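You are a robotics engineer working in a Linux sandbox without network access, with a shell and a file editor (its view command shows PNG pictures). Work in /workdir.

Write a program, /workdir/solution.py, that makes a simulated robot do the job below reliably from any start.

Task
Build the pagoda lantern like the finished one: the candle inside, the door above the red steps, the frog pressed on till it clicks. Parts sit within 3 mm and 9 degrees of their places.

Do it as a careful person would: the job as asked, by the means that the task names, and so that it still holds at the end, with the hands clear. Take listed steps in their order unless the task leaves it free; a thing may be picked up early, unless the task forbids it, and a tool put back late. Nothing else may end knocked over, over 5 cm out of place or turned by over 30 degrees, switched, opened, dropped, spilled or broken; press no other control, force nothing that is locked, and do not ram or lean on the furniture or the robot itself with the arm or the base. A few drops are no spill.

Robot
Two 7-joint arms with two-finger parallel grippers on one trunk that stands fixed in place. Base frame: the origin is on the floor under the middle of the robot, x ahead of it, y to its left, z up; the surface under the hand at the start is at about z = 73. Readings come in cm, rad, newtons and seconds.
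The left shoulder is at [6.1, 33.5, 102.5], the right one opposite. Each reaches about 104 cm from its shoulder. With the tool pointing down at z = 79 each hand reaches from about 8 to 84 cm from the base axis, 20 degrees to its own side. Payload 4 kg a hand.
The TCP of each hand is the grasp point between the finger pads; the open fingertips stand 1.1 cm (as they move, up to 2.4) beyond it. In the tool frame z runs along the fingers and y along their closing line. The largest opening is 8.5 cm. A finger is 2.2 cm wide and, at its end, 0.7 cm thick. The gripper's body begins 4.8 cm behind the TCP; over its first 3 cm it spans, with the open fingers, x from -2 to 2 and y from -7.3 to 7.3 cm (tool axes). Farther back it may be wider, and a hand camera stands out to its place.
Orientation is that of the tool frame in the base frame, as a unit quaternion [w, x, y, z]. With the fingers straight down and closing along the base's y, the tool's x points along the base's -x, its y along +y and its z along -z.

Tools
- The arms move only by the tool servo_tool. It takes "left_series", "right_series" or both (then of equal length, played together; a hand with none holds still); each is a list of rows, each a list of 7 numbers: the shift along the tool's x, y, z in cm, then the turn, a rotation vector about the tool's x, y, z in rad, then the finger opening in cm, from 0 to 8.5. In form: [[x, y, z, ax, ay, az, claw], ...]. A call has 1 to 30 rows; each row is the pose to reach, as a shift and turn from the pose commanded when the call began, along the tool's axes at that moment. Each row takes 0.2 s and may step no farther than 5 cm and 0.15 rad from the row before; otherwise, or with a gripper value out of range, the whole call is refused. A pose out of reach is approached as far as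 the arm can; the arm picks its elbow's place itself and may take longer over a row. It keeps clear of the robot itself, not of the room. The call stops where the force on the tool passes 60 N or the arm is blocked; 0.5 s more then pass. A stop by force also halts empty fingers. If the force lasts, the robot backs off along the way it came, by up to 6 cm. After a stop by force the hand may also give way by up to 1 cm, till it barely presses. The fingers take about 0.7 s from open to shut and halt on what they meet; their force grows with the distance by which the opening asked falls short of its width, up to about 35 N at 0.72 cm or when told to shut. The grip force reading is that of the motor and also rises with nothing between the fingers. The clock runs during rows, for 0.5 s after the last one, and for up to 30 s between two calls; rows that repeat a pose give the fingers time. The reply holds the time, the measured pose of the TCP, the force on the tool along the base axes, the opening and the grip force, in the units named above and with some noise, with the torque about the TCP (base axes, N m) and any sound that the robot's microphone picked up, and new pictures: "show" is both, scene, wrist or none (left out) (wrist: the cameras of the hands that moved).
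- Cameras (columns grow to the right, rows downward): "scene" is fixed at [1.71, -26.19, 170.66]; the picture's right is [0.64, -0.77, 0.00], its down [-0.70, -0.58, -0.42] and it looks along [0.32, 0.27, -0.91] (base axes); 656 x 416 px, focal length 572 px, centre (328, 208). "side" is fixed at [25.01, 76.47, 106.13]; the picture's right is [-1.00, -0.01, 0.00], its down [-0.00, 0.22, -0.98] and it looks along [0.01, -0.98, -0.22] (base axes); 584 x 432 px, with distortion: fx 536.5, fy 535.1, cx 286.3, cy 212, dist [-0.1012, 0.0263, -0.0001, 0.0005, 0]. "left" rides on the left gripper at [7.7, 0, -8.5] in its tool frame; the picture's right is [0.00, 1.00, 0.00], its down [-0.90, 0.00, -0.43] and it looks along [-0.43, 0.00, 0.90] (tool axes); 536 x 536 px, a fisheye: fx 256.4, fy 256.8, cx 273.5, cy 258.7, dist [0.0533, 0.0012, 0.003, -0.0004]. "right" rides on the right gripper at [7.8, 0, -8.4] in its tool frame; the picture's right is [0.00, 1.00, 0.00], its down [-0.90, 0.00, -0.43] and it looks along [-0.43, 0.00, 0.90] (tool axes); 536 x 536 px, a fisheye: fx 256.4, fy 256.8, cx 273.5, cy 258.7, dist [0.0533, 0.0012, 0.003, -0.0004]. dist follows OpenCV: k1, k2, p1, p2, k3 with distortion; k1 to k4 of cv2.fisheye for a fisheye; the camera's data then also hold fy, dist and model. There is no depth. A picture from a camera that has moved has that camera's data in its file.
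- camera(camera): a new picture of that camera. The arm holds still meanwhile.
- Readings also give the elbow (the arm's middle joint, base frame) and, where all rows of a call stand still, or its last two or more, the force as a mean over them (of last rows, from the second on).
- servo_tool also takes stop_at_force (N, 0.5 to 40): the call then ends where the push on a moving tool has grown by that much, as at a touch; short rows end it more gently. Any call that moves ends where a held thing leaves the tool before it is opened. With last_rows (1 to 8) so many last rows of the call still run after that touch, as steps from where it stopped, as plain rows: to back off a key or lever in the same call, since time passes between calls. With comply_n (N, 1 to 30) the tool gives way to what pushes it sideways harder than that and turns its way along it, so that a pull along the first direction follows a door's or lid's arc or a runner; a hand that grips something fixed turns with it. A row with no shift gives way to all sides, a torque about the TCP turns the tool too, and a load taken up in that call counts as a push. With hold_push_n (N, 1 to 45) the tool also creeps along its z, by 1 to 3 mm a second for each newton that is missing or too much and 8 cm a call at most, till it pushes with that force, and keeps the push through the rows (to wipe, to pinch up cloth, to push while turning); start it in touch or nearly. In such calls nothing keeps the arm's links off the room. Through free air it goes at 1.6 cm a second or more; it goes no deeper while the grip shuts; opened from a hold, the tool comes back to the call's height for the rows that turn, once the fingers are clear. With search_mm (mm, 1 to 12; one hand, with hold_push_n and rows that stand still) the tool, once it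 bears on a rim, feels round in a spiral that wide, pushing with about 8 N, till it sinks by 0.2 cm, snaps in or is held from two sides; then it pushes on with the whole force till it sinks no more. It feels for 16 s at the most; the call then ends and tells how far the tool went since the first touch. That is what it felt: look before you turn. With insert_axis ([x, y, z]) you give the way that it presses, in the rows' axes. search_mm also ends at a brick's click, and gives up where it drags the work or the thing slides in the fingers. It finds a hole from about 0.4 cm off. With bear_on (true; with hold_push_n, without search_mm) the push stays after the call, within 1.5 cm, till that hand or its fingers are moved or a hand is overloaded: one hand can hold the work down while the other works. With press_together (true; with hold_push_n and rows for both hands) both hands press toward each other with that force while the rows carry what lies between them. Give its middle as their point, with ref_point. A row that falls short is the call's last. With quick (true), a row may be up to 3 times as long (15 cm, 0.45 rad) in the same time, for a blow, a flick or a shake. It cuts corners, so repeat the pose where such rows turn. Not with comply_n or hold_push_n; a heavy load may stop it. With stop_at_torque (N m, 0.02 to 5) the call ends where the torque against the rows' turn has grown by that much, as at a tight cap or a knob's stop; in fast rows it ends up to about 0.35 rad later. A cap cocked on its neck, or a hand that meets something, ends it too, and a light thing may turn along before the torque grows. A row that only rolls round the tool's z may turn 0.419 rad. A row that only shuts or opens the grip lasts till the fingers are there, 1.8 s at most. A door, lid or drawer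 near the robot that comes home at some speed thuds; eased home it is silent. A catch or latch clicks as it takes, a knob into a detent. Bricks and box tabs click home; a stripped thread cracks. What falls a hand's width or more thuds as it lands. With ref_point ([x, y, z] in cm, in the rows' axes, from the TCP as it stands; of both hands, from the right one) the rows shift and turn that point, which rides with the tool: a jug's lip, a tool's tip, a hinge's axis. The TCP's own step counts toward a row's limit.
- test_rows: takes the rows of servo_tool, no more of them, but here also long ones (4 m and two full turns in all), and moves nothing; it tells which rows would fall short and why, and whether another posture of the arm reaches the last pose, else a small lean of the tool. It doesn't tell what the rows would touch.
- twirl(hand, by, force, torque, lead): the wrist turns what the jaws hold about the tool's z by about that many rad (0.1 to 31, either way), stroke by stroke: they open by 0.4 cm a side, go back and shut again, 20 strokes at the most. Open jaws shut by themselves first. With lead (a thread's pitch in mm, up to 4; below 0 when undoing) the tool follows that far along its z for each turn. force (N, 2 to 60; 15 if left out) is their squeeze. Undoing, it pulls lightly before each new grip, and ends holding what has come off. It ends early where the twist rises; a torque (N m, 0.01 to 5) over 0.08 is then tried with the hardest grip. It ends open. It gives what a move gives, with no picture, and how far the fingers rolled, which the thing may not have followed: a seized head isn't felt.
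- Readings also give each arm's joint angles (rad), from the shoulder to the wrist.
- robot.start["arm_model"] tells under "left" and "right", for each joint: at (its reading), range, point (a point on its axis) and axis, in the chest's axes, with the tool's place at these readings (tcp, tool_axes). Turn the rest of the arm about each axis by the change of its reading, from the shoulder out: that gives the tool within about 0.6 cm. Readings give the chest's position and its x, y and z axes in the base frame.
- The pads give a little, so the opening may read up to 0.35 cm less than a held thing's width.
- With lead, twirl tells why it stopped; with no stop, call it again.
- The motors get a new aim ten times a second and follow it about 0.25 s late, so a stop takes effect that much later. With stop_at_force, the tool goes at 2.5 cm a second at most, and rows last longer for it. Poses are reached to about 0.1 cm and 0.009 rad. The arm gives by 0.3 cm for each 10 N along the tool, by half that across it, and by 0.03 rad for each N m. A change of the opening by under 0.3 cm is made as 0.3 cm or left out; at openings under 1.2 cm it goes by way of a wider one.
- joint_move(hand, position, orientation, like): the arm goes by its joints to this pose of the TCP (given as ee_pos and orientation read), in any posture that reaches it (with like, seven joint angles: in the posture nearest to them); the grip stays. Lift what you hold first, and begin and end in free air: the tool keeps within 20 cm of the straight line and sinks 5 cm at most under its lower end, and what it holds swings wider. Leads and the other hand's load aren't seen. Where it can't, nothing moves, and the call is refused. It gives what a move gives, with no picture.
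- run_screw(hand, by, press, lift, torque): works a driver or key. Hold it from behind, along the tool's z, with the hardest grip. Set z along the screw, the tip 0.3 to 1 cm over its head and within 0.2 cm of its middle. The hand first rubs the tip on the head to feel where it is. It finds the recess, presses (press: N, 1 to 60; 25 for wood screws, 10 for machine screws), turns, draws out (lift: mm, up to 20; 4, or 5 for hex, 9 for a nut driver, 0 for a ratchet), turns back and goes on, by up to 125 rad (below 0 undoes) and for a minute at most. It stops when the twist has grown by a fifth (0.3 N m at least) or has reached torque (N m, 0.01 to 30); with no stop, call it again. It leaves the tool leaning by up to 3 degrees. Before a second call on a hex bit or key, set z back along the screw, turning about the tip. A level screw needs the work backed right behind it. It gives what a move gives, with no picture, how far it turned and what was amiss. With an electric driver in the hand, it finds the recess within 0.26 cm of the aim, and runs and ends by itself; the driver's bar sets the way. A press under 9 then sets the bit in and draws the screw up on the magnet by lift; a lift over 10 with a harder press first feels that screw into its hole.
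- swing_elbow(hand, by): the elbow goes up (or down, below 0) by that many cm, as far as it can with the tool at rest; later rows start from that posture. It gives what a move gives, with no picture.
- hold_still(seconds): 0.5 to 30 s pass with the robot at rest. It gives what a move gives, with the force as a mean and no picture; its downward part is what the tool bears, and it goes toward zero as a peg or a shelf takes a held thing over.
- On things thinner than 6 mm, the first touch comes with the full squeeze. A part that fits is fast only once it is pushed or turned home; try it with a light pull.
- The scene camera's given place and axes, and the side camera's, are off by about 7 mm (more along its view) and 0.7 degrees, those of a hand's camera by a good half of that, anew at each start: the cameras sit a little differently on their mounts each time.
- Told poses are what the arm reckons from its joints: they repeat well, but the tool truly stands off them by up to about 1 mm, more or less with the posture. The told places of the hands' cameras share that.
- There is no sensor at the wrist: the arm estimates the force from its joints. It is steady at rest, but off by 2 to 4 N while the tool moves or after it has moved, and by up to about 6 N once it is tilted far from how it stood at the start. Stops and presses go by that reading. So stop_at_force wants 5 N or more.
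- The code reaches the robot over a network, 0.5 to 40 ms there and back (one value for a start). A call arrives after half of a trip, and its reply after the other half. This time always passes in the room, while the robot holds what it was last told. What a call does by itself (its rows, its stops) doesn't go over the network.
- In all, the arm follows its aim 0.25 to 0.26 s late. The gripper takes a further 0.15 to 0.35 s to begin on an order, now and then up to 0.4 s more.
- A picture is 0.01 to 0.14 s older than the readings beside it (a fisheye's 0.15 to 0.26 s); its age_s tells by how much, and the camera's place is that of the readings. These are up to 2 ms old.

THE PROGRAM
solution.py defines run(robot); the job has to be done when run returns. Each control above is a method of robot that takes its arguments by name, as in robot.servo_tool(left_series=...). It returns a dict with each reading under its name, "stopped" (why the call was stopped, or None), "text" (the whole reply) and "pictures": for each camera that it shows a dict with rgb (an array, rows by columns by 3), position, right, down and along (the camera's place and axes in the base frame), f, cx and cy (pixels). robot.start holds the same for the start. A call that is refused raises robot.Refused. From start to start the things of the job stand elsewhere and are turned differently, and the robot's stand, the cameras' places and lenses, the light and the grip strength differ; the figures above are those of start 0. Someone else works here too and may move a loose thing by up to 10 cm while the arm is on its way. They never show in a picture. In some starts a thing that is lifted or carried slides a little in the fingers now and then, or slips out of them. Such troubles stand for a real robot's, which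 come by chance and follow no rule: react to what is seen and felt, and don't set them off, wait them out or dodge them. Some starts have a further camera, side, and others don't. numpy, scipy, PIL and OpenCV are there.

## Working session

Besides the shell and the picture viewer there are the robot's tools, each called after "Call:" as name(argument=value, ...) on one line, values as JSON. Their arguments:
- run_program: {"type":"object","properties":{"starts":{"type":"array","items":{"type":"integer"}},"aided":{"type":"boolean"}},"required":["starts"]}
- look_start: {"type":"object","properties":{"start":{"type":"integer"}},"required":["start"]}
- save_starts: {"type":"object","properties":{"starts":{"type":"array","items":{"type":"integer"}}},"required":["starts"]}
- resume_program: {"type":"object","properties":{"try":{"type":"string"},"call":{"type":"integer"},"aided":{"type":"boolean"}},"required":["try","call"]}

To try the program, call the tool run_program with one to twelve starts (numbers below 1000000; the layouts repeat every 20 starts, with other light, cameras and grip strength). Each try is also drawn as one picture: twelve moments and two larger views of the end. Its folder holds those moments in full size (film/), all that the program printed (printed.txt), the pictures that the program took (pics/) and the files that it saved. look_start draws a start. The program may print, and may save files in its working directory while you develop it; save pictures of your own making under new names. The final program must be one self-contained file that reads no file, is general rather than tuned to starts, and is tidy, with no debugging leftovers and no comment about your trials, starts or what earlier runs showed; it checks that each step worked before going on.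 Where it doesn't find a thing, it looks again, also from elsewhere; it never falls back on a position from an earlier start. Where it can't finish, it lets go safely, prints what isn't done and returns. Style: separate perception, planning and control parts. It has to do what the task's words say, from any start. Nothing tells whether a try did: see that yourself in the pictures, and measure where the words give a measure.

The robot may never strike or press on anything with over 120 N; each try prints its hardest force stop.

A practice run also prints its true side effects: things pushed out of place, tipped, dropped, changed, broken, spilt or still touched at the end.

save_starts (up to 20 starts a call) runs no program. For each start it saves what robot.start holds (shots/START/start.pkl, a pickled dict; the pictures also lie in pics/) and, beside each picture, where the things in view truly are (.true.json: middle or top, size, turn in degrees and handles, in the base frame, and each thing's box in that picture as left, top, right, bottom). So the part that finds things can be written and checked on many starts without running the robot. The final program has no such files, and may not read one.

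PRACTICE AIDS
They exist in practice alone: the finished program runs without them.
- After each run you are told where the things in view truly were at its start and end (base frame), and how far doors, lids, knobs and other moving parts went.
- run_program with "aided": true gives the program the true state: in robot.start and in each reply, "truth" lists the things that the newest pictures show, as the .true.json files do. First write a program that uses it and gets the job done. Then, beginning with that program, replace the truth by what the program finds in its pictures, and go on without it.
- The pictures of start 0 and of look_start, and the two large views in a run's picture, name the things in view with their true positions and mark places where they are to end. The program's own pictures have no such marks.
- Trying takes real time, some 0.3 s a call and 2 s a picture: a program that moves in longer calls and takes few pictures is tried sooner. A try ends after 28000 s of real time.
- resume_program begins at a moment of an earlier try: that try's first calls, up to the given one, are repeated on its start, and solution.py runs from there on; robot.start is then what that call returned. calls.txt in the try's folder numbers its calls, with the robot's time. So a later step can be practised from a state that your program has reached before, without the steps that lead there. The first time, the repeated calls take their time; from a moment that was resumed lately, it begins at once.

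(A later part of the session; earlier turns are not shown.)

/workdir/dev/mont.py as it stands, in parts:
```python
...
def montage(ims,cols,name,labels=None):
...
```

```bash
mkdir -p /workdir/src; cd /workdir; cat > src/a_shapes.py <<'E'
"""Builds the pagoda lantern from its loose parts, guided by the two hand cameras.

Lengths are in cm, angles in rad. A pose is a 4 x 4 matrix. A part's own frame has its origin
under the middle of its foot, z up and x toward its front (steps, door, the frog's head).
"""
import itertools
from dataclasses import dataclass, field

import cv2
import numpy as np
from scipy import ndimage
from scipy.optimize import least_squares
from scipy.spatial import ConvexHull
from scipy.spatial.transform import Rotation

TABLE = 73.0
UP = np.array([0.0, 0.0, 1.0])
QUARTER = np.pi / 2
WOOD, STONE, WHITE, RED, TAN, SAGE, JADE, MOSS, LIME, DARK, BAMBOO, CLOTH = range(12)


# ---------------------------------------------------------------------------------- geometry

def turn(vector):
    return Rotation.from_rotvec(vector).as_matrix()


def turn_vector(matrix):
    return Rotation.from_matrix(matrix[..., :3, :3]).as_rotvec()


def pose(position=(0, 0, 0), rotation=np.eye(3)):
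    matrix = np.eye(4)
    matrix[:3, :3], matrix[:3, 3] = rotation, position
    return matrix


def upright(position, yaw):
    return pose(position, turn(UP * yaw))


def shifted(matrix, shift):
    return pose(matrix[:3, 3] + shift, matrix[:3, :3])


def apply(matrix, points):
    return points @ matrix[:3, :3].T + matrix[:3, 3]


def yaw_of(matrix):
    return np.arctan2(matrix[1, 0] - matrix[0, 1], matrix[0, 0] + matrix[1, 1])


def tilt_of(matrix):
    return np.arccos(np.clip(matrix[2, 2], -1, 1))


def wrap(angle, period=2 * np.pi):
    return (angle + period / 2) % period - period / 2


def unit(vectors):
    return vectors / (np.linalg.norm(vectors, axis=-1, keepdims=True) + 1e-12)


def ring(z, half, corner):
    """Outline of a square with round corners; a circle where corner equals half."""
    angles = np.linspace(0, QUARTER, 7 if corner > 1 else 3 if corner > 0.1 else 1)
    arc = np.column_stack([half - corner + corner * np.cos(angles),
                           half - corner + corner * np.sin(angles), np.full(len(angles), z)])
    return np.vstack([arc @ turn(UP * k * QUARTER).T for k in range(4)])


def block(bottom, top, half, corner=0.0, bevel=0.0):
    rings = [ring(bottom, half, corner)]
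    for drop, inset in ((1, 0), (0.3, 0.3), (0, 1)):
        rings.append(ring(top - drop * bevel, half - inset * bevel, max(corner - inset * bevel, 0)))
    return np.vstack(rings)


def box(xs, ys, zs):
    return np.array(list(itertools.product(xs, ys, zs)), float)


def blob(centre, radii, pitch=0.0):
    around, along = np.meshgrid(np.arange(8) * np.pi / 4, np.linspace(-1.2, 1.2, 5))
    ball = np.stack([np.cos(around) * np.cos(along), np.sin(around) * np.cos(along), np.sin(along)], -1)
    return (ball.reshape(-1, 3) * radii) @ turn([0, -pitch, 0]).T + centre


def eaves(half, corner, lift, lip, neck, height):
    """Convex pieces of a square roof whose corners curl up."""
    angles = np.array([np.pi / 8, np.pi / 4])
    edge = np.vstack([np.column_stack([np.full(4, half), np.linspace(0, half - corner, 4)]),
                      half - corner + corner * np.column_stack([np.cos(angles), np.sin(angles)])])
    cuts = []
    for point in edge:
        rise, out = lift * (point[1] / edge[-1, 1]) ** 2.5, point / point.max()
        cuts.append([[*(point - inset * lip * out), rise + up * lip]
                     for inset, up in ((0.5, 0), (0.15, 0.15), (0, 0.5), (0.15, 0.85), (0.5, 1))]
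                    + [[*(neck * out), 0], [*(neck * out), 0.9 * height]])
    cuts = np.array(cuts)
    mirrored = cuts[:, :, [1, 0, 2]]
    pieces = [np.vstack([*cuts[:2], *cuts[:2] * [1, -1, 1]]), np.vstack(cuts[1:3]),
              np.vstack(mirrored[1:3]), np.vstack([*cuts[2:], *mirrored[2:]])]
    return [piece @ turn(UP * k * QUARTER).T for k in range(4) for piece in pieces]


class Shape:
    """A body made of convex pieces, each of one material."""

    def __init__(self, pieces, spacing=0.55):
        self.pieces = [(material, points[ConvexHull(points).vertices]) for material, points in pieces]
        self.materials = np.array([material for material, _ in pieces])
        self.corners = np.vstack([points for _, points in self.pieces])
        self.centre = (self.corners.min(0) + self.corners.max(0)) / 2
        self.radius = np.linalg.norm(self.corners - self.centre, axis=1).max()
        planes, edges, sides, owners, faces = [], [], [], [], []
        for index, (_, points) in enumerate(self.pieces):
            hull = ConvexHull(points)
            normals = hull.equations[:, :3]
            planes.append(np.unique(hull.equations.round(4), axis=0))
            faces += [(points[face], normal, index) for face, normal in zip(hull.simplices, normals)]
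            for face, corner in np.ndindex(hull.neighbors.shape):
                other = hull.neighbors[face, corner]
                if face < other and normals[face] @ normals[other] < 0.9999:
                    edges.append(points[np.delete(hull.simplices[face], corner)])
                    sides.append(normals[[face, other]])
                    owners.append(index)
        self.starts = np.cumsum([0] + [len(p) for p in planes[:-1]])
        self.planes = np.vstack(planes)
        self.edges, self.sides, self.owners = np.array(edges), np.array(sides), np.array(owners)
        self._sample_skin(faces, spacing)

    def _sample_skin(self, faces, spacing):
        """Evenly spread points of the outer surface, with their normals, materials and areas."""
        triangles, normals, owners = (np.array(column) for column in zip(*faces))
        areas = np.linalg.norm(np.cross(*(triangles[:, 1:] - triangles[:, :1]).transpose(1, 0, 2)), axis=1) / 2
        count = int(12 * areas.sum() / spacing ** 2)
        chosen = np.searchsorted(np.cumsum(areas), (np.arange(count) + 0.5) * areas.sum() / count)
        points = np.einsum('ij,ijk->ik', np.random.default_rng(0).dirichlet([1, 1, 1], count), triangles[chosen])
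        outside = self.depth(points + 0.03 * normals[chosen]) > 0
        points, chosen = points[outside], chosen[outside]
        keys = np.column_stack([np.floor(points / spacing), np.round(normals[chosen] * 0.8),
                                self.materials[owners[chosen]]])
        keys, group, sizes = np.unique(keys, axis=0, return_inverse=True, return_counts=True)
        sums = np.zeros((len(keys), 6))
        np.add.at(sums, group.ravel(), np.hstack([points, normals[chosen]]))
        self.skin, self.normals = sums[:, :3] / sizes[:, None], unit(sums[:, 3:])
        self.paint, self.areas = keys[:, -1].astype(int), sizes * areas.sum() / count

    def depth(self, points):
        """About how far points lie outside the body; below zero inside."""
        heights = points.astype(np.float32) @ self.planes[:, :3].T.astype(np.float32) + self.planes[:, 3].astype(np.float32)
        return np.maximum.reduceat(heights, self.starts, axis=1).min(1)

    def cast(self, origin, rays):
        """Distance along each ray to the body (inf for a miss) and the material met."""
        slopes = (rays @ self.planes[:, :3].T).astype(np.float32) + np.float32(1e-9)
        lengths = -(self.planes[:, :3] @ origin + self.planes[:, 3]).astype(np.float32) / slopes
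        enter = np.maximum.reduceat(np.where(slopes < 0, lengths, -np.inf), self.starts, axis=1)
        leave = np.minimum.reduceat(np.where(slopes > 0, lengths, np.inf), self.starts, axis=1)
        enter[(enter > leave) | (enter < 0)] = np.inf
        return enter.min(1), self.materials[enter.argmin(1)]


# ---------------------------------------------------------------------------------- the parts

@dataclass(eq=False)
class Kind:
    """One kind of part: its shape, its seat in the lantern and where the fingers take it."""
    name: str
    shape: Shape
    level: float            # height of its foot above the table in the finished lantern
    width: float            # across the faces that are gripped
    grip: float             # height of the fingertips above its foot
    symmetry: float         # turn that leaves it looking the same; 0 for any turn
    round: bool = False


def lantern_kinds():
    steps = np.vstack([box((3.9, 5.4), (-1.7, 1.7), (1.3, 1.7)), box((3.9, 4.3), (-1.7, 1.7), (2.6,))])
    plinth = [(STONE, block(0, 1.3, 5.5, 0.9, 0.25)), (STONE, block(1.3, 2.6, 3.9, 0.6, 0.2)), (RED, steps),
              (STONE, block(2.6, 3.7, 1.2, 0.3, 0.2))]
    column = [(STONE, block(0, 4.4, 2.1, 0.3, 0.2)), (STONE, block(4.4, 5.5, 0.9, 0.25, 0.2))]
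    floor = [(STONE, np.vstack([ring(0, 2.05, 0.3), block(1.1, 2.3, 2.9, 0.5, 0.2)])),
             (TAN, block(2.3, 3.0, 2.08)), (STONE, block(2.9, 3.02, 1.68, 1.68))]
    candle = [(RED, block(0, 2.3, 1.56, 1.56))]
    chamber = [(WHITE, block(0, 5.4, 2.7)), (TAN, block(5.4, 6.5, 1.0, 0.15, 0.1))]
    large_roof = ([(SAGE, piece) for piece in eaves(5.2, 0.7, 1.1, 0.55, 2.0, 2.35)]
                  + [(SAGE, block(2.0, 3.5, 2.0, 0.3, 0.15)), (SAGE, block(3.5, 4.6, 0.75, 0.2, 0.15))])
    storey = [(WHITE, block(0, 3.0, 1.6, 0.2, 0.15)), (WHITE, block(3.0, 4.1, 0.65, 0.15, 0.15))]
    small_roof = ([(JADE, piece) for piece in eaves(3.7, 0.55, 0.9, 0.5, 1.4, 2.1)]
                  + [(JADE, block(1.8, 3.3, 1.4, 0.2, 0.1)), (TAN, blob((0, 0, 3.85), (0.36, 0.36, 0.38)))])
    frog = [(MOSS, np.vstack([ring(0, 1.48, 1.48), block(0.35, 1.55, 1.68, 1.68, 0.7)])),
            (LIME, blob((-0.1, 0, 2.4), (1.55, 0.6, 0.5), 0.6)), (LIME, blob((-0.7, 0, 1.9), (0.7, 1.0, 0.45)))]
    return [Kind('plinth', Shape(plinth), 0.0, 7.8, 1.4, 2 * np.pi),
            Kind('column', Shape(column), 2.6, 4.2, 1.5, QUARTER),
            Kind('floor', Shape(floor), 7.0, 5.8, 0.4, QUARTER),
            Kind('candle', Shape(candle, 0.4), 9.3, 3.1, 1.0, 0.0, round=True),
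            Kind('chamber', Shape(chamber), 9.3, 5.4, 2.0, 2 * np.pi),
            Kind('large roof', Shape(large_roof), 14.7, 4.0, 2.45, QUARTER),
            Kind('storey', Shape(storey, 0.4), 18.2, 3.2, 0.6, QUARTER),
            Kind('small roof', Shape(small_roof), 21.2, 2.8, 2.15, QUARTER),
            Kind('frog', Shape(frog, 0.3), 24.5, 3.36, 0.2, 2 * np.pi, round=True)]


KINDS = PLINTH, COLUMN, FLOOR, CANDLE, CHAMBER, LARGE_ROOF, STOREY, SMALL_ROOF, FROG = lantern_kinds()


def fingertip(opening):
    """How far the fingertips stand beyond the TCP."""
    return np.sqrt(5.75 ** 2 - (opening / 2 - 0.55) ** 2) - 3.3


def hand_pieces(opening):
    """Convex pieces that enclose the gripper, in the tool frame."""
    tip, gap = fingertip(opening), opening / 2
    pieces = [box((-2.1, 2.1), (-4.3, 4.3), (-4.7, -10))]
    for side in (-1, 1):
        pieces += [np.vstack([box((-1.2, 1.2), (side * gap, side * (gap + 0.9)), (tip,)),
                              box((-1.4, 1.4), (side * gap, side * (gap + 1.6)), (tip - 3.9,))]),
                   np.vstack([box((-2, 2), (side * (gap + 0.1), side * (gap + 3.4)), (tip - 3.7, tip - 5.2)),
                              box((-2, 2), (side * 0.5, side * (5.9 + 0.4 * gap)), (-7.5, -9.5))])]
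    return pieces
E
cat > dev/data.py <<'E'
import pickle,glob,json,numpy as np
NAMES={'lantern plinth':0,'lantern column':1,'lantern floor':2,'red candle':3,'lantern chamber':4,'large lantern roof':5,'upper lantern storey':6,'small lantern roof':7,'frog finial':8}
def shots(run): return pickle.load(open(f'/workdir/runs/{run}/shots.pkl','rb'))
def truepose(t):
    a=np.radians(t['yaw']-90); T=np.eye(4); T[:2,:2]=[[np.cos(a),-np.sin(a)],[np.sin(a),np.cos(a)]]; T[:3,3]=[*t['centre'][:2],t['foot_top_z'][0]]; return T
def toolpose(x):
    T=np.eye(4); T[:3,3],T[:3,:3]=x['pose']; return T
E
cat > build.sh <<'E'
#!/bin/sh
cd /workdir; python - <<'P'
import glob
open('lantern.py','w').write('\n\n'.join(open(f).read() for f in sorted(glob.glob('src/*.py'))))
P
E
chmod +x build.sh; ./build.sh; time python -c "
from lantern import *
for k in KINDS: print(k.name,len(k.shape.planes),len(k.shape.edges),len(k.shape.skin),k.shape.areas.sum().round(1))"
```

```text
plinth 125 263 1451 338.3
column 84 160 484 111.6
floor 82 192 612 122.5
candle 26 72 300 37.6
chamber 48 92 656 182.8
large roof 440 708 1465 295.8
storey 80 156 638 61.7
small roof 436 696 851 161.1
frog 166 344 639 37.4
real	0m0.672s
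user	0m0.914s
sys	0m0.124s
```

```bash
cd /workdir; cat > src/b_camera.py <<'E'
# ---------------------------------------------------------------------------------- perception: cameras

@dataclass
class Camera:
    """What is learnt of one hand camera: how it truly sits on its mount, and how the table looks in it."""
    mount: np.ndarray = field(default_factory=lambda: np.zeros(6))
    wood: np.ndarray = None
    calibrated: bool = False


class View:
    """One picture of a hand camera, with the tool's pose and opening at that moment."""

    def __init__(self, picture, camera, tool, opening):
        self.rgb, self.camera, self.tool, self.opening = picture['rgb'], camera, tool, opening
        axes = np.column_stack([picture['right'], picture['down'], picture['along']])
        self.told = pose(picture['position'], Rotation.from_matrix(axes).as_matrix())
        self.focal = np.array([picture['f'], picture['fy']])
        self.middle = np.array([picture['cx'], picture['cy']])
        self.lens = np.array([*picture['dist'][:4][::-1], 1.0])
        self.mount(camera.mount)

    def mount(self, error):
        true = self.told @ pose(error[:3], turn(error[3:]))
        self.eye, self.axes = true[:3, 3], true[:3, :3]

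    def project(self, points):
        local = (points - self.eye) @ self.axes
        aside = np.hypot(local[..., 0], local[..., 1]) + 1e-9
        angle = np.arctan2(aside, local[..., 2])
        radius = angle * np.polyval(self.lens, np.minimum(angle, 1.5) ** 2)
        return local[..., :2] * (radius / aside)[..., None] * self.focal + self.middle

    def local_rays(self, pixels):
        plane = (pixels - self.middle) / self.focal
        radius = angle = np.linalg.norm(plane, axis=-1)
        for _ in range(6):
            angle = radius / np.polyval(self.lens, angle ** 2)
        return np.concatenate([unit(plane) * np.sin(angle)[..., None], np.cos(angle)[..., None]], -1)

    def on_table(self, pixels):
        rays = self.local_rays(pixels) @ self.axes.T
        return self.eye + rays * ((TABLE - self.eye[2]) / np.minimum(rays[..., 2], -0.05))[..., None]

    def pixels(self):
        return np.indices(self.rgb.shape[:2])[::-1].transpose(1, 2, 0).astype(float)

    def cover(self, pieces, margin):
        """Mask of the pixels that these convex pieces (points in the base frame) may hide."""
        mask = np.zeros(self.rgb.shape[:2], np.uint8)
        for points in pieces:
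            points = points[:: 1 + len(points) // 40]
            between = np.concatenate([(share * points[:, None] + (1 - share) * points).reshape(-1, 3) for share in (0.25, 0.5)])
            ahead = between[unit(between - self.eye) @ self.axes[:, 2] > 0.1]
            if len(ahead) > 2:
                outline = cv2.convexHull(self.project(ahead).astype(np.float32))
                cv2.fillConvexPoly(mask, np.round(outline).astype(np.int32), 1)
        return cv2.dilate(mask, cv2.getStructuringElement(cv2.MORPH_ELLIPSE, (2 * margin + 1,) * 2)) > 0

    @cached_property
    def clear(self):
        """Mask of the pixels that show the room: inside the lens's circle and not behind the gripper."""
        inside = np.linalg.norm(self.pixels() - self.middle, axis=-1) < 1.05 * self.focal[0]
        inside[[0, -1]] = inside[:, [0, -1]] = False
        return inside & ~self.cover([apply(self.tool, piece) for piece in hand_pieces(self.opening)], 3)

    def sample(self, image, pixels):
        """Values of an image of this view at pixels (rows, columns, 2); zero outside the picture."""
        return cv2.remap(image, pixels.astype(np.float32), None, cv2.INTER_LINEAR)


def grid(xs, ys, z):
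    x, y = np.meshgrid(xs, ys, indexing='ij')
    return np.dstack([x, y, np.full(x.shape, z)])


def landmarks(view, spot):
    """SIFT features round a spot of the table: their places on it, their rays and their descriptors."""
    span = np.arange(-16, 16, 0.06)
    places = grid(spot[0] + span, spot[1] + span, TABLE + 1)
    pixels = view.project(places).astype(np.float32)
    flat = cv2.remap(cv2.cvtColor(view.rgb, cv2.COLOR_RGB2GRAY), pixels, None, cv2.INTER_CUBIC)
    flat = np.clip(flat * (100 / np.exp(view.camera.wood[1])), 0, 255).astype(np.uint8)
    usable = view.sample(cv2.erode(view.clear.astype(np.uint8), np.ones((21, 21))), pixels)
    sift = cv2.SIFT_create(1500, contrastThreshold=0.012, enable_precise_upscale=True)
    points, descriptors = sift.detectAndCompute(flat, usable)
    if len(points) < 2:
        return None
    at = np.float32([point.pt for point in points])[:, None]
    return at[:, 0] * 0.06, view.local_rays(view.sample(pixels, at)[:, 0]), descriptors


def calibrate(views, spot):
    """The mount error that makes the views agree on what they share, and how many matches bear it out."""
    marked = [(view, marks) for view in views if (marks := landmarks(view, spot))]
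    pairs = []
    for (first, a), (second, b) in itertools.combinations(marked, 2):
        matches = [(best.queryIdx, best.trainIdx) for best, rival in cv2.BFMatcher().knnMatch(a[2], b[2], k=2)
                   if best.distance < 0.75 * rival.distance]
        if matches and np.linalg.norm(first.eye - second.eye) > 2:
            i, j = np.array(matches).T
            near = np.linalg.norm(a[0][i] - b[0][j], axis=1) < 3.5
            pairs.append((first, second, a[1][i[near]], b[1][j[near]]))

    def misfit(error):
        for view in views:
            view.mount(error)
        gaps = [0.3 * error / np.repeat([0.4, 0.007], 3)]
        for first, second, a, b in pairs:
            a, b, base = a @ first.axes.T, b @ second.axes.T, second.eye - first.eye
            spread = np.sqrt((np.cross(base, a) ** 2 + np.cross(base, b) ** 2).sum(1) / 2)
            gaps.append(np.cross(a, b) @ base / spread * first.focal[0])
        return np.concatenate(gaps)

    error = np.zeros(6)
    for scale in (3, 0.5):
        error = least_squares(misfit, error, loss='cauchy', f_scale=scale, x_scale=np.repeat([1, 0.02], 3)).x
    return error, int((np.abs(misfit(error)[6:]) < 0.6).sum())


def log_colour(rgb, blur):
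    return np.log(cv2.GaussianBlur(rgb.astype(np.float32), (0, 0), blur) + 6)


def wood_colour(view):
    """The table's log colour: the commonest brown straight under the camera."""
    colour = log_colour(view.rgb, 1.5)
    under = view.clear & (np.linalg.norm(view.on_table(view.pixels()) - view.eye, axis=-1) < 1.2 * (view.eye[2] - TABLE))
    return np.median(colour[under & (colour[..., 0] > colour[..., 2] + 0.25) & (colour[..., 0] > colour[..., 1] + 0.1)], axis=0)
E
sed -i 's/^from dataclasses import dataclass, field/from dataclasses import dataclass, field\nfrom functools import cached_property/' src/a_shapes.py; ./build.sh
cat > t.py <<'E'
import sys; sys.path.insert(0,'dev')
from lantern import *; from data import *; from mont import *
import time
np.set_printoptions(precision=2,suppress=True,linewidth=200)
cams={}; ims=[]
for s in (1,2,8,9,10,11,12,34):
    S=shots(f'009_start{s}'); cam=Camera()
    V=[View(x['pic'],cam,toolpose(x),x['w']) for x in S]
    print(s,[np.exp(wood_colour(v)).round() for v in V[:8]])
    cam.wood=wood_colour(V[1]); t=time.time()
    cam.mount,n=calibrate(V[3:8],V[3].tool[:3,3]); print(n,cam.mount[:3],np.degrees(cam.mount[3:]),round(time.time()-t,1))
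    m,n=calibrate(V[:8],V[3].tool[:3,3]); print(n,m[:3],np.degrees(m[3:]))
    cams[s]=cam
    for x in (S[1],S[9]):
        v=View(x['pic'],cam,toolpose(x),x['w']); im=v.rgb.copy()
        im[cv2.morphologyEx(v.clear.astype(np.uint8),cv2.MORPH_GRADIENT,np.ones((2,2)))>0]=(255,0,255); ims.append(im[230:])
pickle.dump(cams,open('dev/cams9.pkl','wb'))
montage(ims[:12],3,'pics/m.png')
E
python t.py
```

```text
1 [array([106.,  86.,  71.], dtype=float32), array([118.,  96.,  79.], dtype=float32), array([110.,  90.,  75.], dtype=float32), array([106.,  87.,  73.], dtype=float32), array([107.,  88.,  73.], dtype=float32), array([106.,  87.,  73.], dtype=float32), array([110.,  90.,  75.], dtype=float32), array([114.,  94.,  78.], dtype=float32)]
681 [ 0.01 -0.02 -0.23] [ 0.51 -0.51  0.07] 0.4
881 [-0.04  0.01 -0.06] [ 0.43 -0.37 -0.06]
2 [array([111.,  90.,  74.], dtype=float32), array([111.,  90.,  72.], dtype=float32), array([119.,  96.,  77.], dtype=float32), array([111.,  90.,  74.], dtype=float32), array([115.,  93.,  76.], dtype=float32), array([114.,  93.,  75.], dtype=float32), array([99., 80., 64.], dtype=float32), array([107.,  87.,  70.], dtype=float32)]
440 [-0.02  0.31  0.31] [0.18 0.26 0.61] 0.3
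587 [-0.07  0.24  0.39] [0.01 0.42 0.25]
8 [array([113.,  92.,  75.], dtype=float32), array([121.,  99.,  80.], dtype=float32), array([115.,  94.,  76.], dtype=float32), array([113.,  94.,  77.], dtype=float32), array([123., 101.,  83.], dtype=float32), array([124., 103.,  84.], dtype=float32), array([103.,  85.,  70.], dtype=float32), array([114.,  95.,  77.], dtype=float32)]
1213 [ 0.13  0.27 -0.54] [ 0.06  0.16 -0.1 ] 0.5
1452 [ 0.14  0.25 -0.6 ] [ 0.05  0.14 -0.04]
9 [array([98., 79., 65.], dtype=float32), array([97., 77., 64.], dtype=float32), array([101.,  81.,  66.], dtype=float32), array([87., 70., 58.], dtype=float32), array([88., 70., 57.], dtype=float32), array([86., 69., 57.], dtype=float32), array([85., 69., 56.], dtype=float32), array([88., 71., 58.], dtype=float32)]
577 [ 0.27  0.12 -1.23] [-0.09  0.48 -0.2 ] 0.5
835 [ 0.33  0.01 -1.17] [-0.39  0.35 -0.23]
10 [array([76., 64., 54.], dtype=float32), array([86., 72., 61.], dtype=float32), array([82., 69., 58.], dtype=float32), array([84., 72., 62.], dtype=float32), array([86., 72., 62.], dtype=float32), array([81., 68., 59.], dtype=float32), array([79., 67., 57.], dtype=float32), array([81., 68., 58.], dtype=float32)]
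1224 [ 0.82 -0.03 -0.34] [ 0.89 -0.15  0.2 ] 0.5
1346 [ 0.79 -0.1  -0.38] [ 0.78 -0.07  0.34]
11 [array([95., 80., 70.], dtype=float32), array([112.,  94.,  82.], dtype=float32), array([99., 82., 72.], dtype=float32), array([110.,  93.,  82.], dtype=float32), array([99., 83., 73.], dtype=float32), array([102.,  86.,  74.], dtype=float32), array([91., 76., 66.], dtype=float32), array([104.,  87.,  76.], dtype=float32)]
1234 [0.19 0.12 0.14] [ 0.07  0.53 -0.26] 0.5
1460 [0.22 0.12 0.25] [ 0.01  0.43 -0.1 ]
12 [array([101.,  82.,  66.], dtype=float32), array([99., 79., 64.], dtype=float32), array([92., 73., 59.], dtype=float32), array([103.,  83.,  68.], dtype=float32), array([100.,  80.,  65.], dtype=float32), array([96., 76., 62.], dtype=float32), array([89., 71., 57.], dtype=float32), array([103.,  82.,  66.], dtype=float32)]
1675 [ 0.11 -0.02  0.32] [ 0.16 -0.11  0.17] 0.5
2051 [ 0.16 -0.08  0.12] [ 0.17 -0.22  0.21]
34 [array([92., 76., 63.], dtype=float32), array([96., 79., 65.], dtype=float32), array([96., 79., 65.], dtype=float32), array([99., 82., 68.], dtype=float32), array([92., 76., 63.], dtype=float32), array([99., 82., 67.], dtype=float32), array([93., 77., 63.], dtype=float32), array([93., 77., 63.], dtype=float32)]
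1109 [0.44 0.1  0.16] [-0.05 -0.03  0.33] 0.4
1424 [0.48 0.21 0.15] [ 0.21 -0.12  0.2 ]
```

View /workdir/pics/m.png

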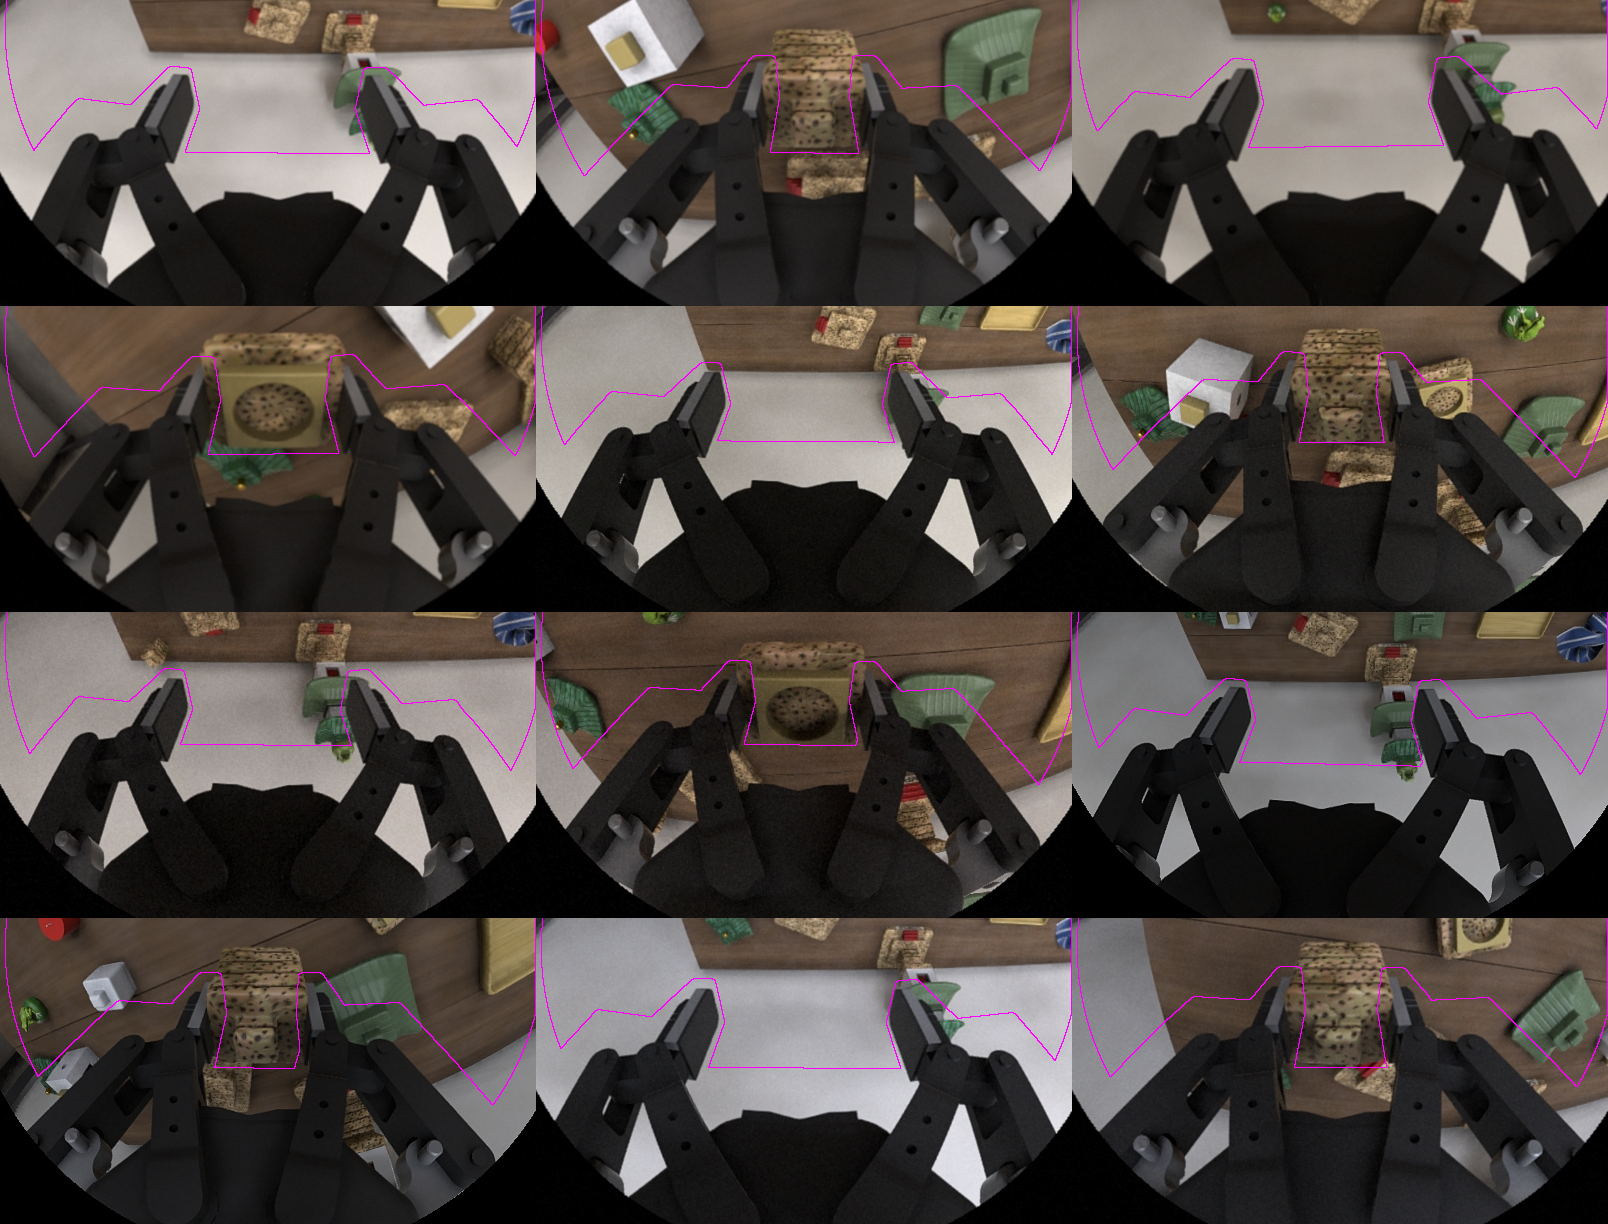

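```bash
cd /workdir; python - <<'E'
import re
s=open('src/a_shapes.py').read()
i=s.index('def hand_pieces')
s=s[:i]+'''def hand_pieces(opening):
    """Convex pieces of the gripper as its own camera sees it, in the tool frame."""
    tip, gap = fingertip(opening), opening / 2
    pieces = [np.vstack([box((-1.2, 1.2), (-3.6, 3.6), (-4.9,)), box((-3.5, 3.5), (-5, 5), (-9.5,))])]
    for side in (-1, 1):
        pieces += [np.vstack([box((-1.1, 1.1), (side * gap, side * (gap + 0.75)), (tip,)),
                              box((-1.2, 1.2), (side * gap, side * (gap + 1.5)), (tip - 3.9,))]),
                   np.vstack([box((-1.3, 1.3), (side * (gap + 0.1), side * (gap + 3.2)), (tip - 4.1,)),
                              box((-2, 2), (side * 0.5, side * (5.3 + 0.4 * gap)), (-7.5, -9.5))])]
    return pieces
'''
open('src/a_shapes.py','w').write(s)
s=open('src/b_camera.py').read()
s=s.replace("for piece in hand_pieces(self.opening)], 3)","for piece in hand_pieces(self.opening)], 2)")
open('src/b_camera.py','w').write(s)
E
./build.sh
cat > t.py <<'E'
import sys; sys.path.insert(0,'dev')
from lantern import *; from data import *; from mont import *
np.set_printoptions(precision=2,suppress=True,linewidth=200)
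cams=pickle.load(open('dev/cams9.pkl','rb'))
out=[]; ims=[]
def gather(v,T,table,tag,held=None):
    col=log_colour(v.rgb,.8); px=v.pixels(); g=v.on_table(px)
    on=(g[...,0]>table[0]+1)&(g[...,0]<table[1]-1)&(g[...,1]>table[2]+1)&(g[...,1]<45)&v.clear
    c=log_colour(v.rgb,1.5); brown=on&(c[...,0]>c[...,2]+.22)&(c[...,0]>c[...,1]+.1)
    if brown.sum()<3000: return
    wood=np.median(c[brown],0)
    lab=np.full(on.shape,-1); lab[on]=WOOD; dist=np.full(on.shape,np.inf); rays=v.local_rays(px)@v.axes.T
    for t in T:
        if t['name'] in NAMES and t['tilt']<2:
            k=KINDS[NAMES[t['name']]]; P=truepose(t)
            m=v.cover([apply(P,p) for _,p in k.shape.pieces],2); I=np.linalg.inv(P)
            if m.sum()==0: continue
            d,mat=k.shape.cast(apply(I,v.eye),rays[m]@I[:3,:3].T)
            ok=d<dist[m]; idx=tuple(a[ok] for a in np.nonzero(m)); dist[idx]=d[ok]; lab[idx]=mat[ok]
        else:
            h=np.array(t['size'])/2; B=box((-h[0],h[0]),(-h[1],h[1]),(-h[2],h[2])); P=upright(t['centre'],np.radians(t['yaw']))
            m=v.cover([apply(P,B*1.1)],3); lab[m&(np.isinf(dist)|('finished' in t['name']))]=-1
            if 'tray' in t['name']: lab[v.cover([apply(P,B*[.85,.85,0])],0)&np.isinf(dist)]=BAMBOO
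    lab[~v.clear]=-1
    f=col-wood; f=np.dstack([f[...,0]-f[...,1],f[...,2]-f[...,1],f[...,1]])
    for m in range(11):
        mm=cv2.erode((lab==m).astype(np.uint8),np.ones((4,4)))>0; x=f[mm]
        if len(x): out.append((m,tag,wood,x[np.random.permutation(len(x))[:150]]))
for s in (1,2,8,9,10,11,12,34):
    S=shots(f'009_start{s}'); cam=cams[s]
    sam=[t for x in S for t in x['truth'] if 'finished' in t['name']][0]['centre']
    for n,x in enumerate(S):
        v=View(x['pic'],cam,toolpose(x),x['w'])
        if x['truth'] and (s!=12 or n<9): gather(v,x['truth'],(sam[0]-37.7,sam[0]+7.3,sam[1]-46),(s,x['tag']))
        if n in(1,9) and len(ims)<6:
            im=v.rgb.copy(); im[cv2.morphologyEx(v.clear.astype(np.uint8),cv2.MORPH_GRADIENT,np.ones((2,2)))>0]=(255,0,255); ims.append(im[230:])
for s in range(40):
    st=pickle.load(open(f'shots/{s}/start.pkl','rb'))
    al={t['name']:t for f in glob.glob(f'shots/{s}/pics/*.true.json') for t in json.load(open(f))['things']}; sam=al['finished pagoda lantern']['centre']
    for h in('left','right'):
        v=View(st['pictures'][h],Camera(),pose(st[h+'_ee_pos'],np.diag([-1.,1,-1])),8.5)
        gather(v,list(al.values()),(sam[0]-37.7,sam[0]+7.3,sam[1]-46),(s,h))
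pickle.dump(out,open('dev/col.pkl','wb'))
montage(ims,3,'pics/m2.png')
PAL=[(150,90,50),(255,200,130),(255,255,255),(255,0,0),(190,190,40),(130,190,130),(0,160,160),(0,110,0),(150,255,0),(90,90,90),(255,0,255)]
im=np.zeros((600,1600,3),np.uint8)
for m,tag,w,x in out:
    for a,b,c in x[:30]:
        p=(int(300+a*280),int(380-b*280)); q=(int(900+a*280),int(400-c*200)); r=(int(1380+b*200),int(400-c*200))
        for u in (p,q,r):
            if 0<=u[0]<1600 and 0<=u[1]<600: im[u[1],u[0]]=PAL[m]
cv2.imwrite('pics/m.png',np.vstack([im[...,::-1],cv2.imread('pics/m2.png')[:,:1600]]))
for m in range(11):
    x=[o[3] for o in out if o[0]==m]
    if x: X=np.vstack(x); print(m,len(X),np.median(X,0),X.std(0),'between',np.std([np.median(a,0) for a in x if len(a)>50],0))
W=np.exp([o[2] for o in out if o[0]==0]); print(np.percentile(W[:,1],[0,5,50,95,100]),np.percentile(np.log(W[:,0]/W[:,1]),[0,5,50,95,100]),np.percentile(np.log(W[:,0]/W[:,2]),[0,5,50,95,100]))
E
time python t.py
```

```text
0 41250 [-0.    0.01 -0.01] [0.03 0.03 0.16] between [0.   0.01 0.02]
1 40042 [-0.04 -0.07  0.3 ] [0.05 0.05 0.31] between [0.01 0.01 0.14]
2 32909 [-0.19  0.22  0.69] [0.03 0.04 0.4 ] between [0.01 0.02 0.21]
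3 35788 [ 0.87  0.11 -0.45] [0.22 0.08 0.45] between [0.13 0.06 0.35]
4 32637 [-0.1  -0.16  0.59] [0.03 0.13 0.25] between [0.02 0.11 0.19]
5 35324 [-0.36 -0.05  0.22] [0.05 0.04 0.22] between [0.03 0.01 0.08]
6 32867 [-0.55 -0.06  0.04] [0.08 0.07 0.21] between [0.02 0.01 0.09]
7 25274 [-0.43 -0.36  0.16] [0.12 0.22 0.34] between [0.07 0.1  0.2 ]
8 16921 [-0.41 -0.69  0.42] [0.05 0.15 0.26] between [0.04 0.1  0.17]
10 19972 [-0.06 -0.22  0.65] [0.01 0.02 0.09] between [0.01 0.01 0.05]
[ 62.9   67.46  83.81  95.67 103.63] [0.13 0.17 0.2  0.23 0.27] [0.27 0.32 0.41 0.46 0.5 ]
real	0m24.821s
user	0m47.648s
sys	0m1.059s
```

View /workdir/pics/m.png

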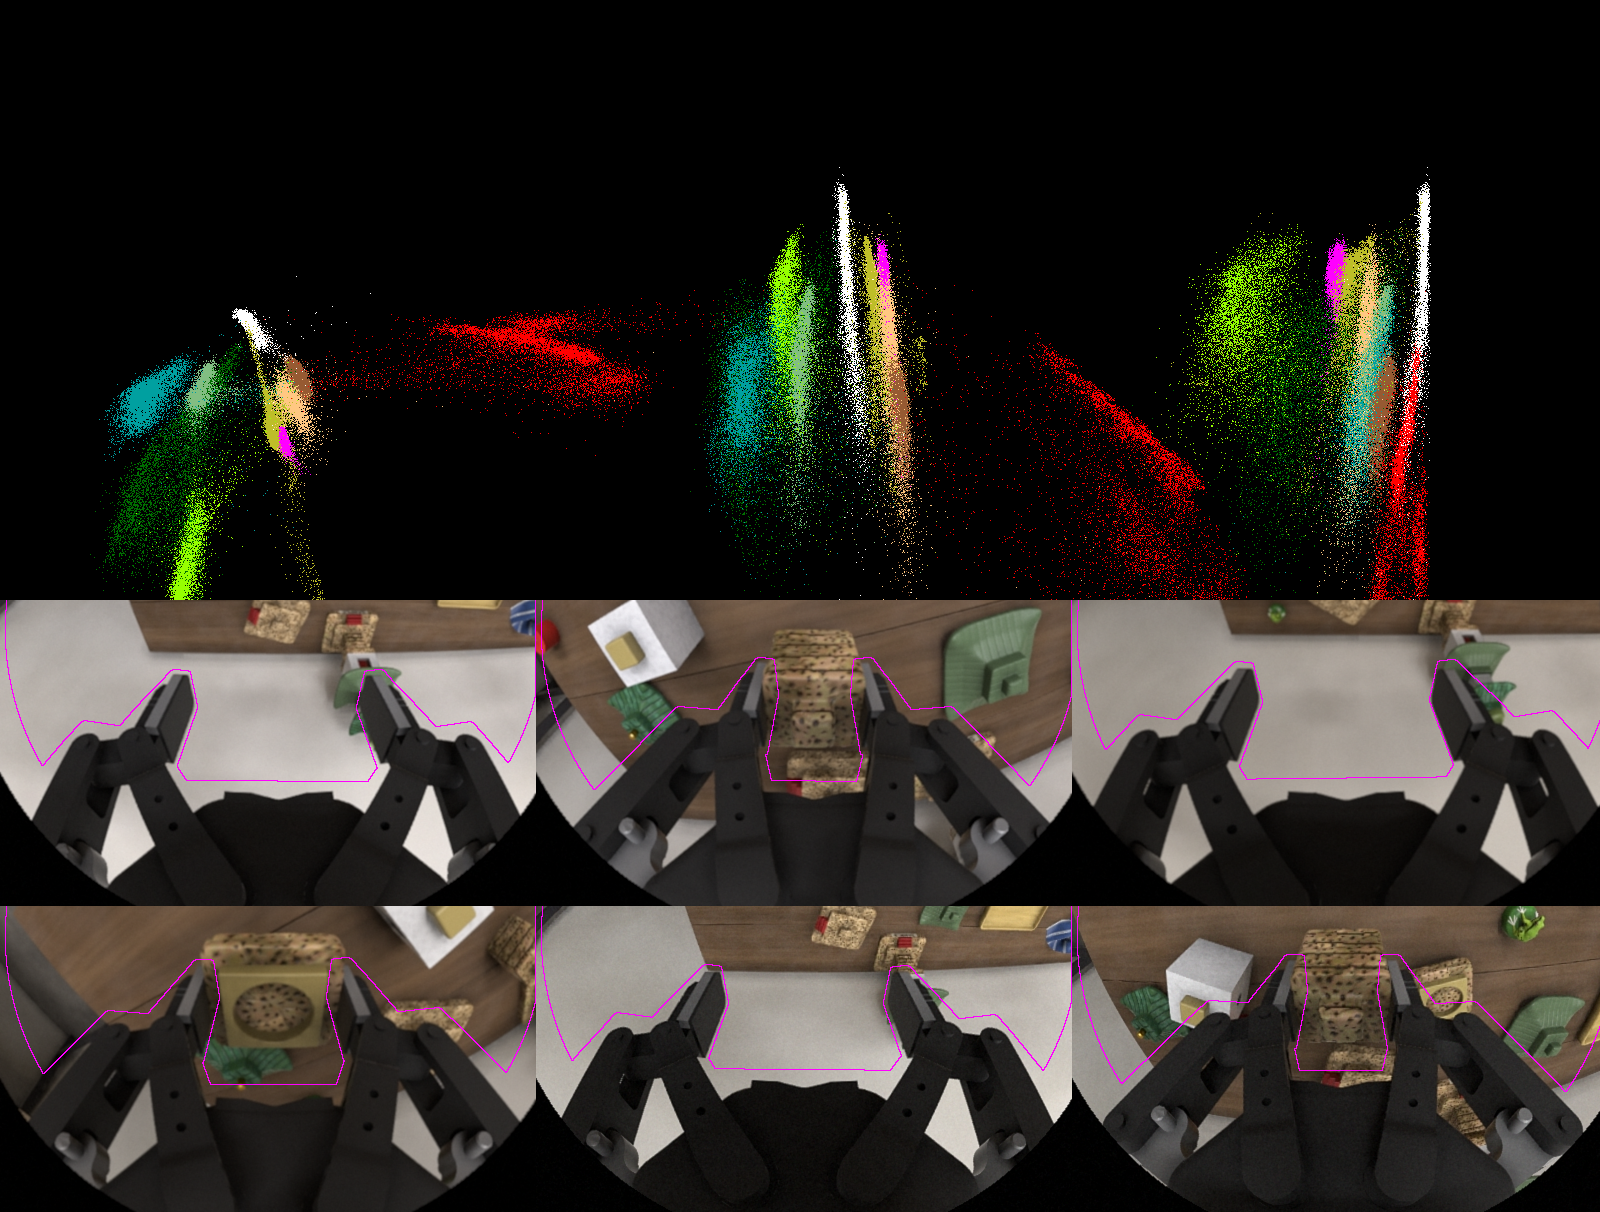

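```bash
cd /workdir; cat > t.py <<'E'
import pickle,numpy as np
np.set_printoptions(precision=3,suppress=True,linewidth=200)
out=pickle.load(open('dev/col.pkl','rb'))
for m in range(11):
    x=[o[3] for o in out if o[0]==m]
    if not x: continue
    X=np.vstack(x); w=np.ones(len(X))
    for _ in range(10):
        mu=(X*w[:,None]).sum(0)/w.sum(); D=X-mu; C=(D*w[:,None]).T@D/w.sum()
        d=np.einsum('ij,jk,ik->i',D,np.linalg.inv(C),D); w=(6+3)/(6+d)
    k=C[:2,2]/C[2,2]; r=D[:,:2]-D[:,2:]*k; S=(r*w[:,None]).T@r/w.sum()
    print(m,mu,np.sqrt([S[0,0],S[1,1],C[2,2]]),k,'corr',round(S[0,1]/np.sqrt(S[0,0]*S[1,1]),2))
E
python t.py
```

```text
0 [-0.004  0.008 -0.016] [0.014 0.024 0.121] [-0.069  0.124] corr -0.64
1 [-0.038 -0.068  0.294] [0.015 0.026 0.237] [-0.063  0.084] corr -0.32
2 [-0.192  0.214  0.697] [0.012 0.016 0.277] [-0.051  0.048] corr -0.71
3 [ 0.859  0.109 -0.461] [0.14  0.057 0.405] [-0.267  0.095] corr -0.09
4 [-0.101 -0.157  0.558] [0.013 0.056 0.175] [-0.057  0.104] corr -0.55
5 [-0.356 -0.042  0.218] [0.02  0.023 0.171] [0.036 0.153] corr 0.54
6 [-0.544 -0.063  0.049] [0.054 0.041 0.177] [0.085 0.189] corr 0.47
7 [-0.45  -0.324  0.132] [0.108 0.178 0.303] [0.143 0.336] corr 0.58
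8 [-0.408 -0.689  0.432] [0.033 0.112 0.209] [-0.02   0.148] corr 0.77
10 [-0.058 -0.219  0.648] [0.006 0.017 0.064] [-0.064  0.127] corr -0.39
```

```bash
cd /workdir; python - <<'E'
s=open('src/b_camera.py').read()
s=s[:s.index('def log_colour')].rstrip()+'\n'
s=s.replace('''@dataclass
class Camera:
    """What is learnt of one hand camera: how it truly sits on its mount, and how the table looks in it."""
    mount: np.ndarray = field(default_factory=lambda: np.zeros(6))
    wood: np.ndarray = None
    calibrated: bool = False

''','''# Each material against the table's wood, in log units: redness, blueness and brightness; their
# spreads; and how redness and blueness follow the brightness.
LOOKS = np.array([
    [0.00, 0.01, -0.02, 0.018, 0.028, 0.15, -0.07, 0.12],     # wood
    [-0.04, -0.07, 0.30, 0.020, 0.032, 0.26, -0.06, 0.08],    # stone
    [-0.19, 0.21, 0.65, 0.025, 0.035, 0.38, -0.05, 0.05],     # white
    [0.86, 0.11, -0.46, 0.200, 0.080, 0.45, -0.27, 0.10],     # red
    [-0.10, -0.17, 0.50, 0.018, 0.055, 0.28, -0.06, 0.10],    # tan
    [-0.36, -0.04, 0.20, 0.030, 0.030, 0.25, 0.04, 0.15],     # sage
    [-0.54, -0.06, 0.05, 0.060, 0.045, 0.25, 0.08, 0.19],     # jade
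    [-0.52, -0.42, -0.10, 0.110, 0.140, 0.35, 0.14, 0.30],    # moss
    [-0.41, -0.69, 0.43, 0.045, 0.130, 0.24, -0.02, 0.15],    # lime
    [-0.10, 0.12, -1.10, 0.100, 0.100, 0.40, 0.00, 0.00],     # dark
    [-0.06, -0.22, 0.63, 0.012, 0.025, 0.14, -0.06, 0.13],    # bamboo
    [-0.40, 0.55, 0.00, 0.120, 0.200, 0.45, 0.10, -0.20],     # blue cloth
], np.float32)

''')
s=s.replace('''    def __init__(self, picture, camera, tool, opening):
        self.rgb, self.camera, self.tool, self.opening = picture['rgb'], camera, tool, opening
''','''    def __init__(self, picture, mount_error, tool, opening):
        self.rgb, self.tool, self.opening = picture['rgb'], tool, opening
''').replace("self.mount(camera.mount)","self.mount(mount_error)")
s=s.replace('''    def sample(self''','''    @cached_property
    def wood(self):
        """The table's colour in this picture: the middle one of the smooth browns below the camera."""
        smooth = cv2.GaussianBlur(self.rgb.astype(np.float32), (0, 0), 1.5) + 6
        red, green, blue = np.log(smooth).transpose(2, 0, 1)
        near = np.linalg.norm((self.on_table(self.pixels()) - self.eye)[..., :2], axis=-1) < 45
        brown = (red - green > 0.1) & (red - green < 0.35) & (green - blue > 0.08) & (green - blue < 0.33)
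        chosen = self.clear & near & brown & (np.abs(green - cv2.blur(green, (9, 9))) < 0.03)
        return np.median(smooth[chosen if chosen.sum() > 500 else self.clear], axis=0)

    @cached_property
    def tint(self):
        """The picture in units of the wood's colour."""
        return (cv2.GaussianBlur(self.rgb.astype(np.float32), (0, 0), 0.8) + 6) / self.wood

    @cached_property
    def chances(self):
        """For each material, the chance that a pixel shows it."""
        red, green, blue = np.log(self.tint).transpose(2, 0, 1)
        likely = []
        for redness, blueness, brightness, *spreads, red_slope, blue_slope in LOOKS:
            lit = green - brightness
            gaps = red - green - redness - red_slope * lit, blue - green - blueness - blue_slope * lit, lit
            likely.append((1 + sum((gap / spread) ** 2 for gap, spread in zip(gaps, spreads)) / 6) ** -4.5 / np.prod(spreads))
        likely = np.array(likely)
        return likely / likely.sum(0)

    def sample(self''')
s=s.replace("flat * (100 / np.exp(view.camera.wood[1]))","flat * (100 / view.wood[1])")
open('src/b_camera.py','w').write(s)
E
./build.sh
cat > t.py <<'E'
import sys; sys.path.insert(0,'dev')
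from lantern import *; from data import *; from mont import *
import time
PAL=np.array([(60,35,20),(255,170,130),(255,255,255),(255,0,0),(220,220,0),(130,190,130),(0,160,160),(0,110,0),(150,255,0),(0,0,0),(255,0,255),(0,0,255)],np.float32)
ims=[]
for s,n in ((2,1),(10,2),(9,1),(2,3),(10,9),(9,8)):
    x=shots(f'009_start{s}')[n]; v=View(x['pic'],np.zeros(6),toolpose(x),x['w']); t=time.time()
    c=(v.chances.transpose(1,2,0)@PAL).astype(np.uint8); print(time.time()-t,v.wood,v.chances.dtype)
    ims+=[v.rgb[30:400],c[30:400]]
montage([ims[i] for i in (0,2,4,1,3,5,6,8,10,7,9,11)],3,'pics/m.png')
E
python t.py
```

```text
0.04845762252807617 [108.41973   87.718895  70.287865] float32
0.04627871513366699 [78.38045  65.17373  54.593246] float32
0.04583311080932617 [95.78186  76.8192   62.853195] float32
0.05059170722961426 [109.70604  88.40593  70.80057] float32
0.04752945899963379 [88.363716 74.293816 63.591965] float32
0.048020362854003906 [98.5101  79.09781 64.75101] float32
```

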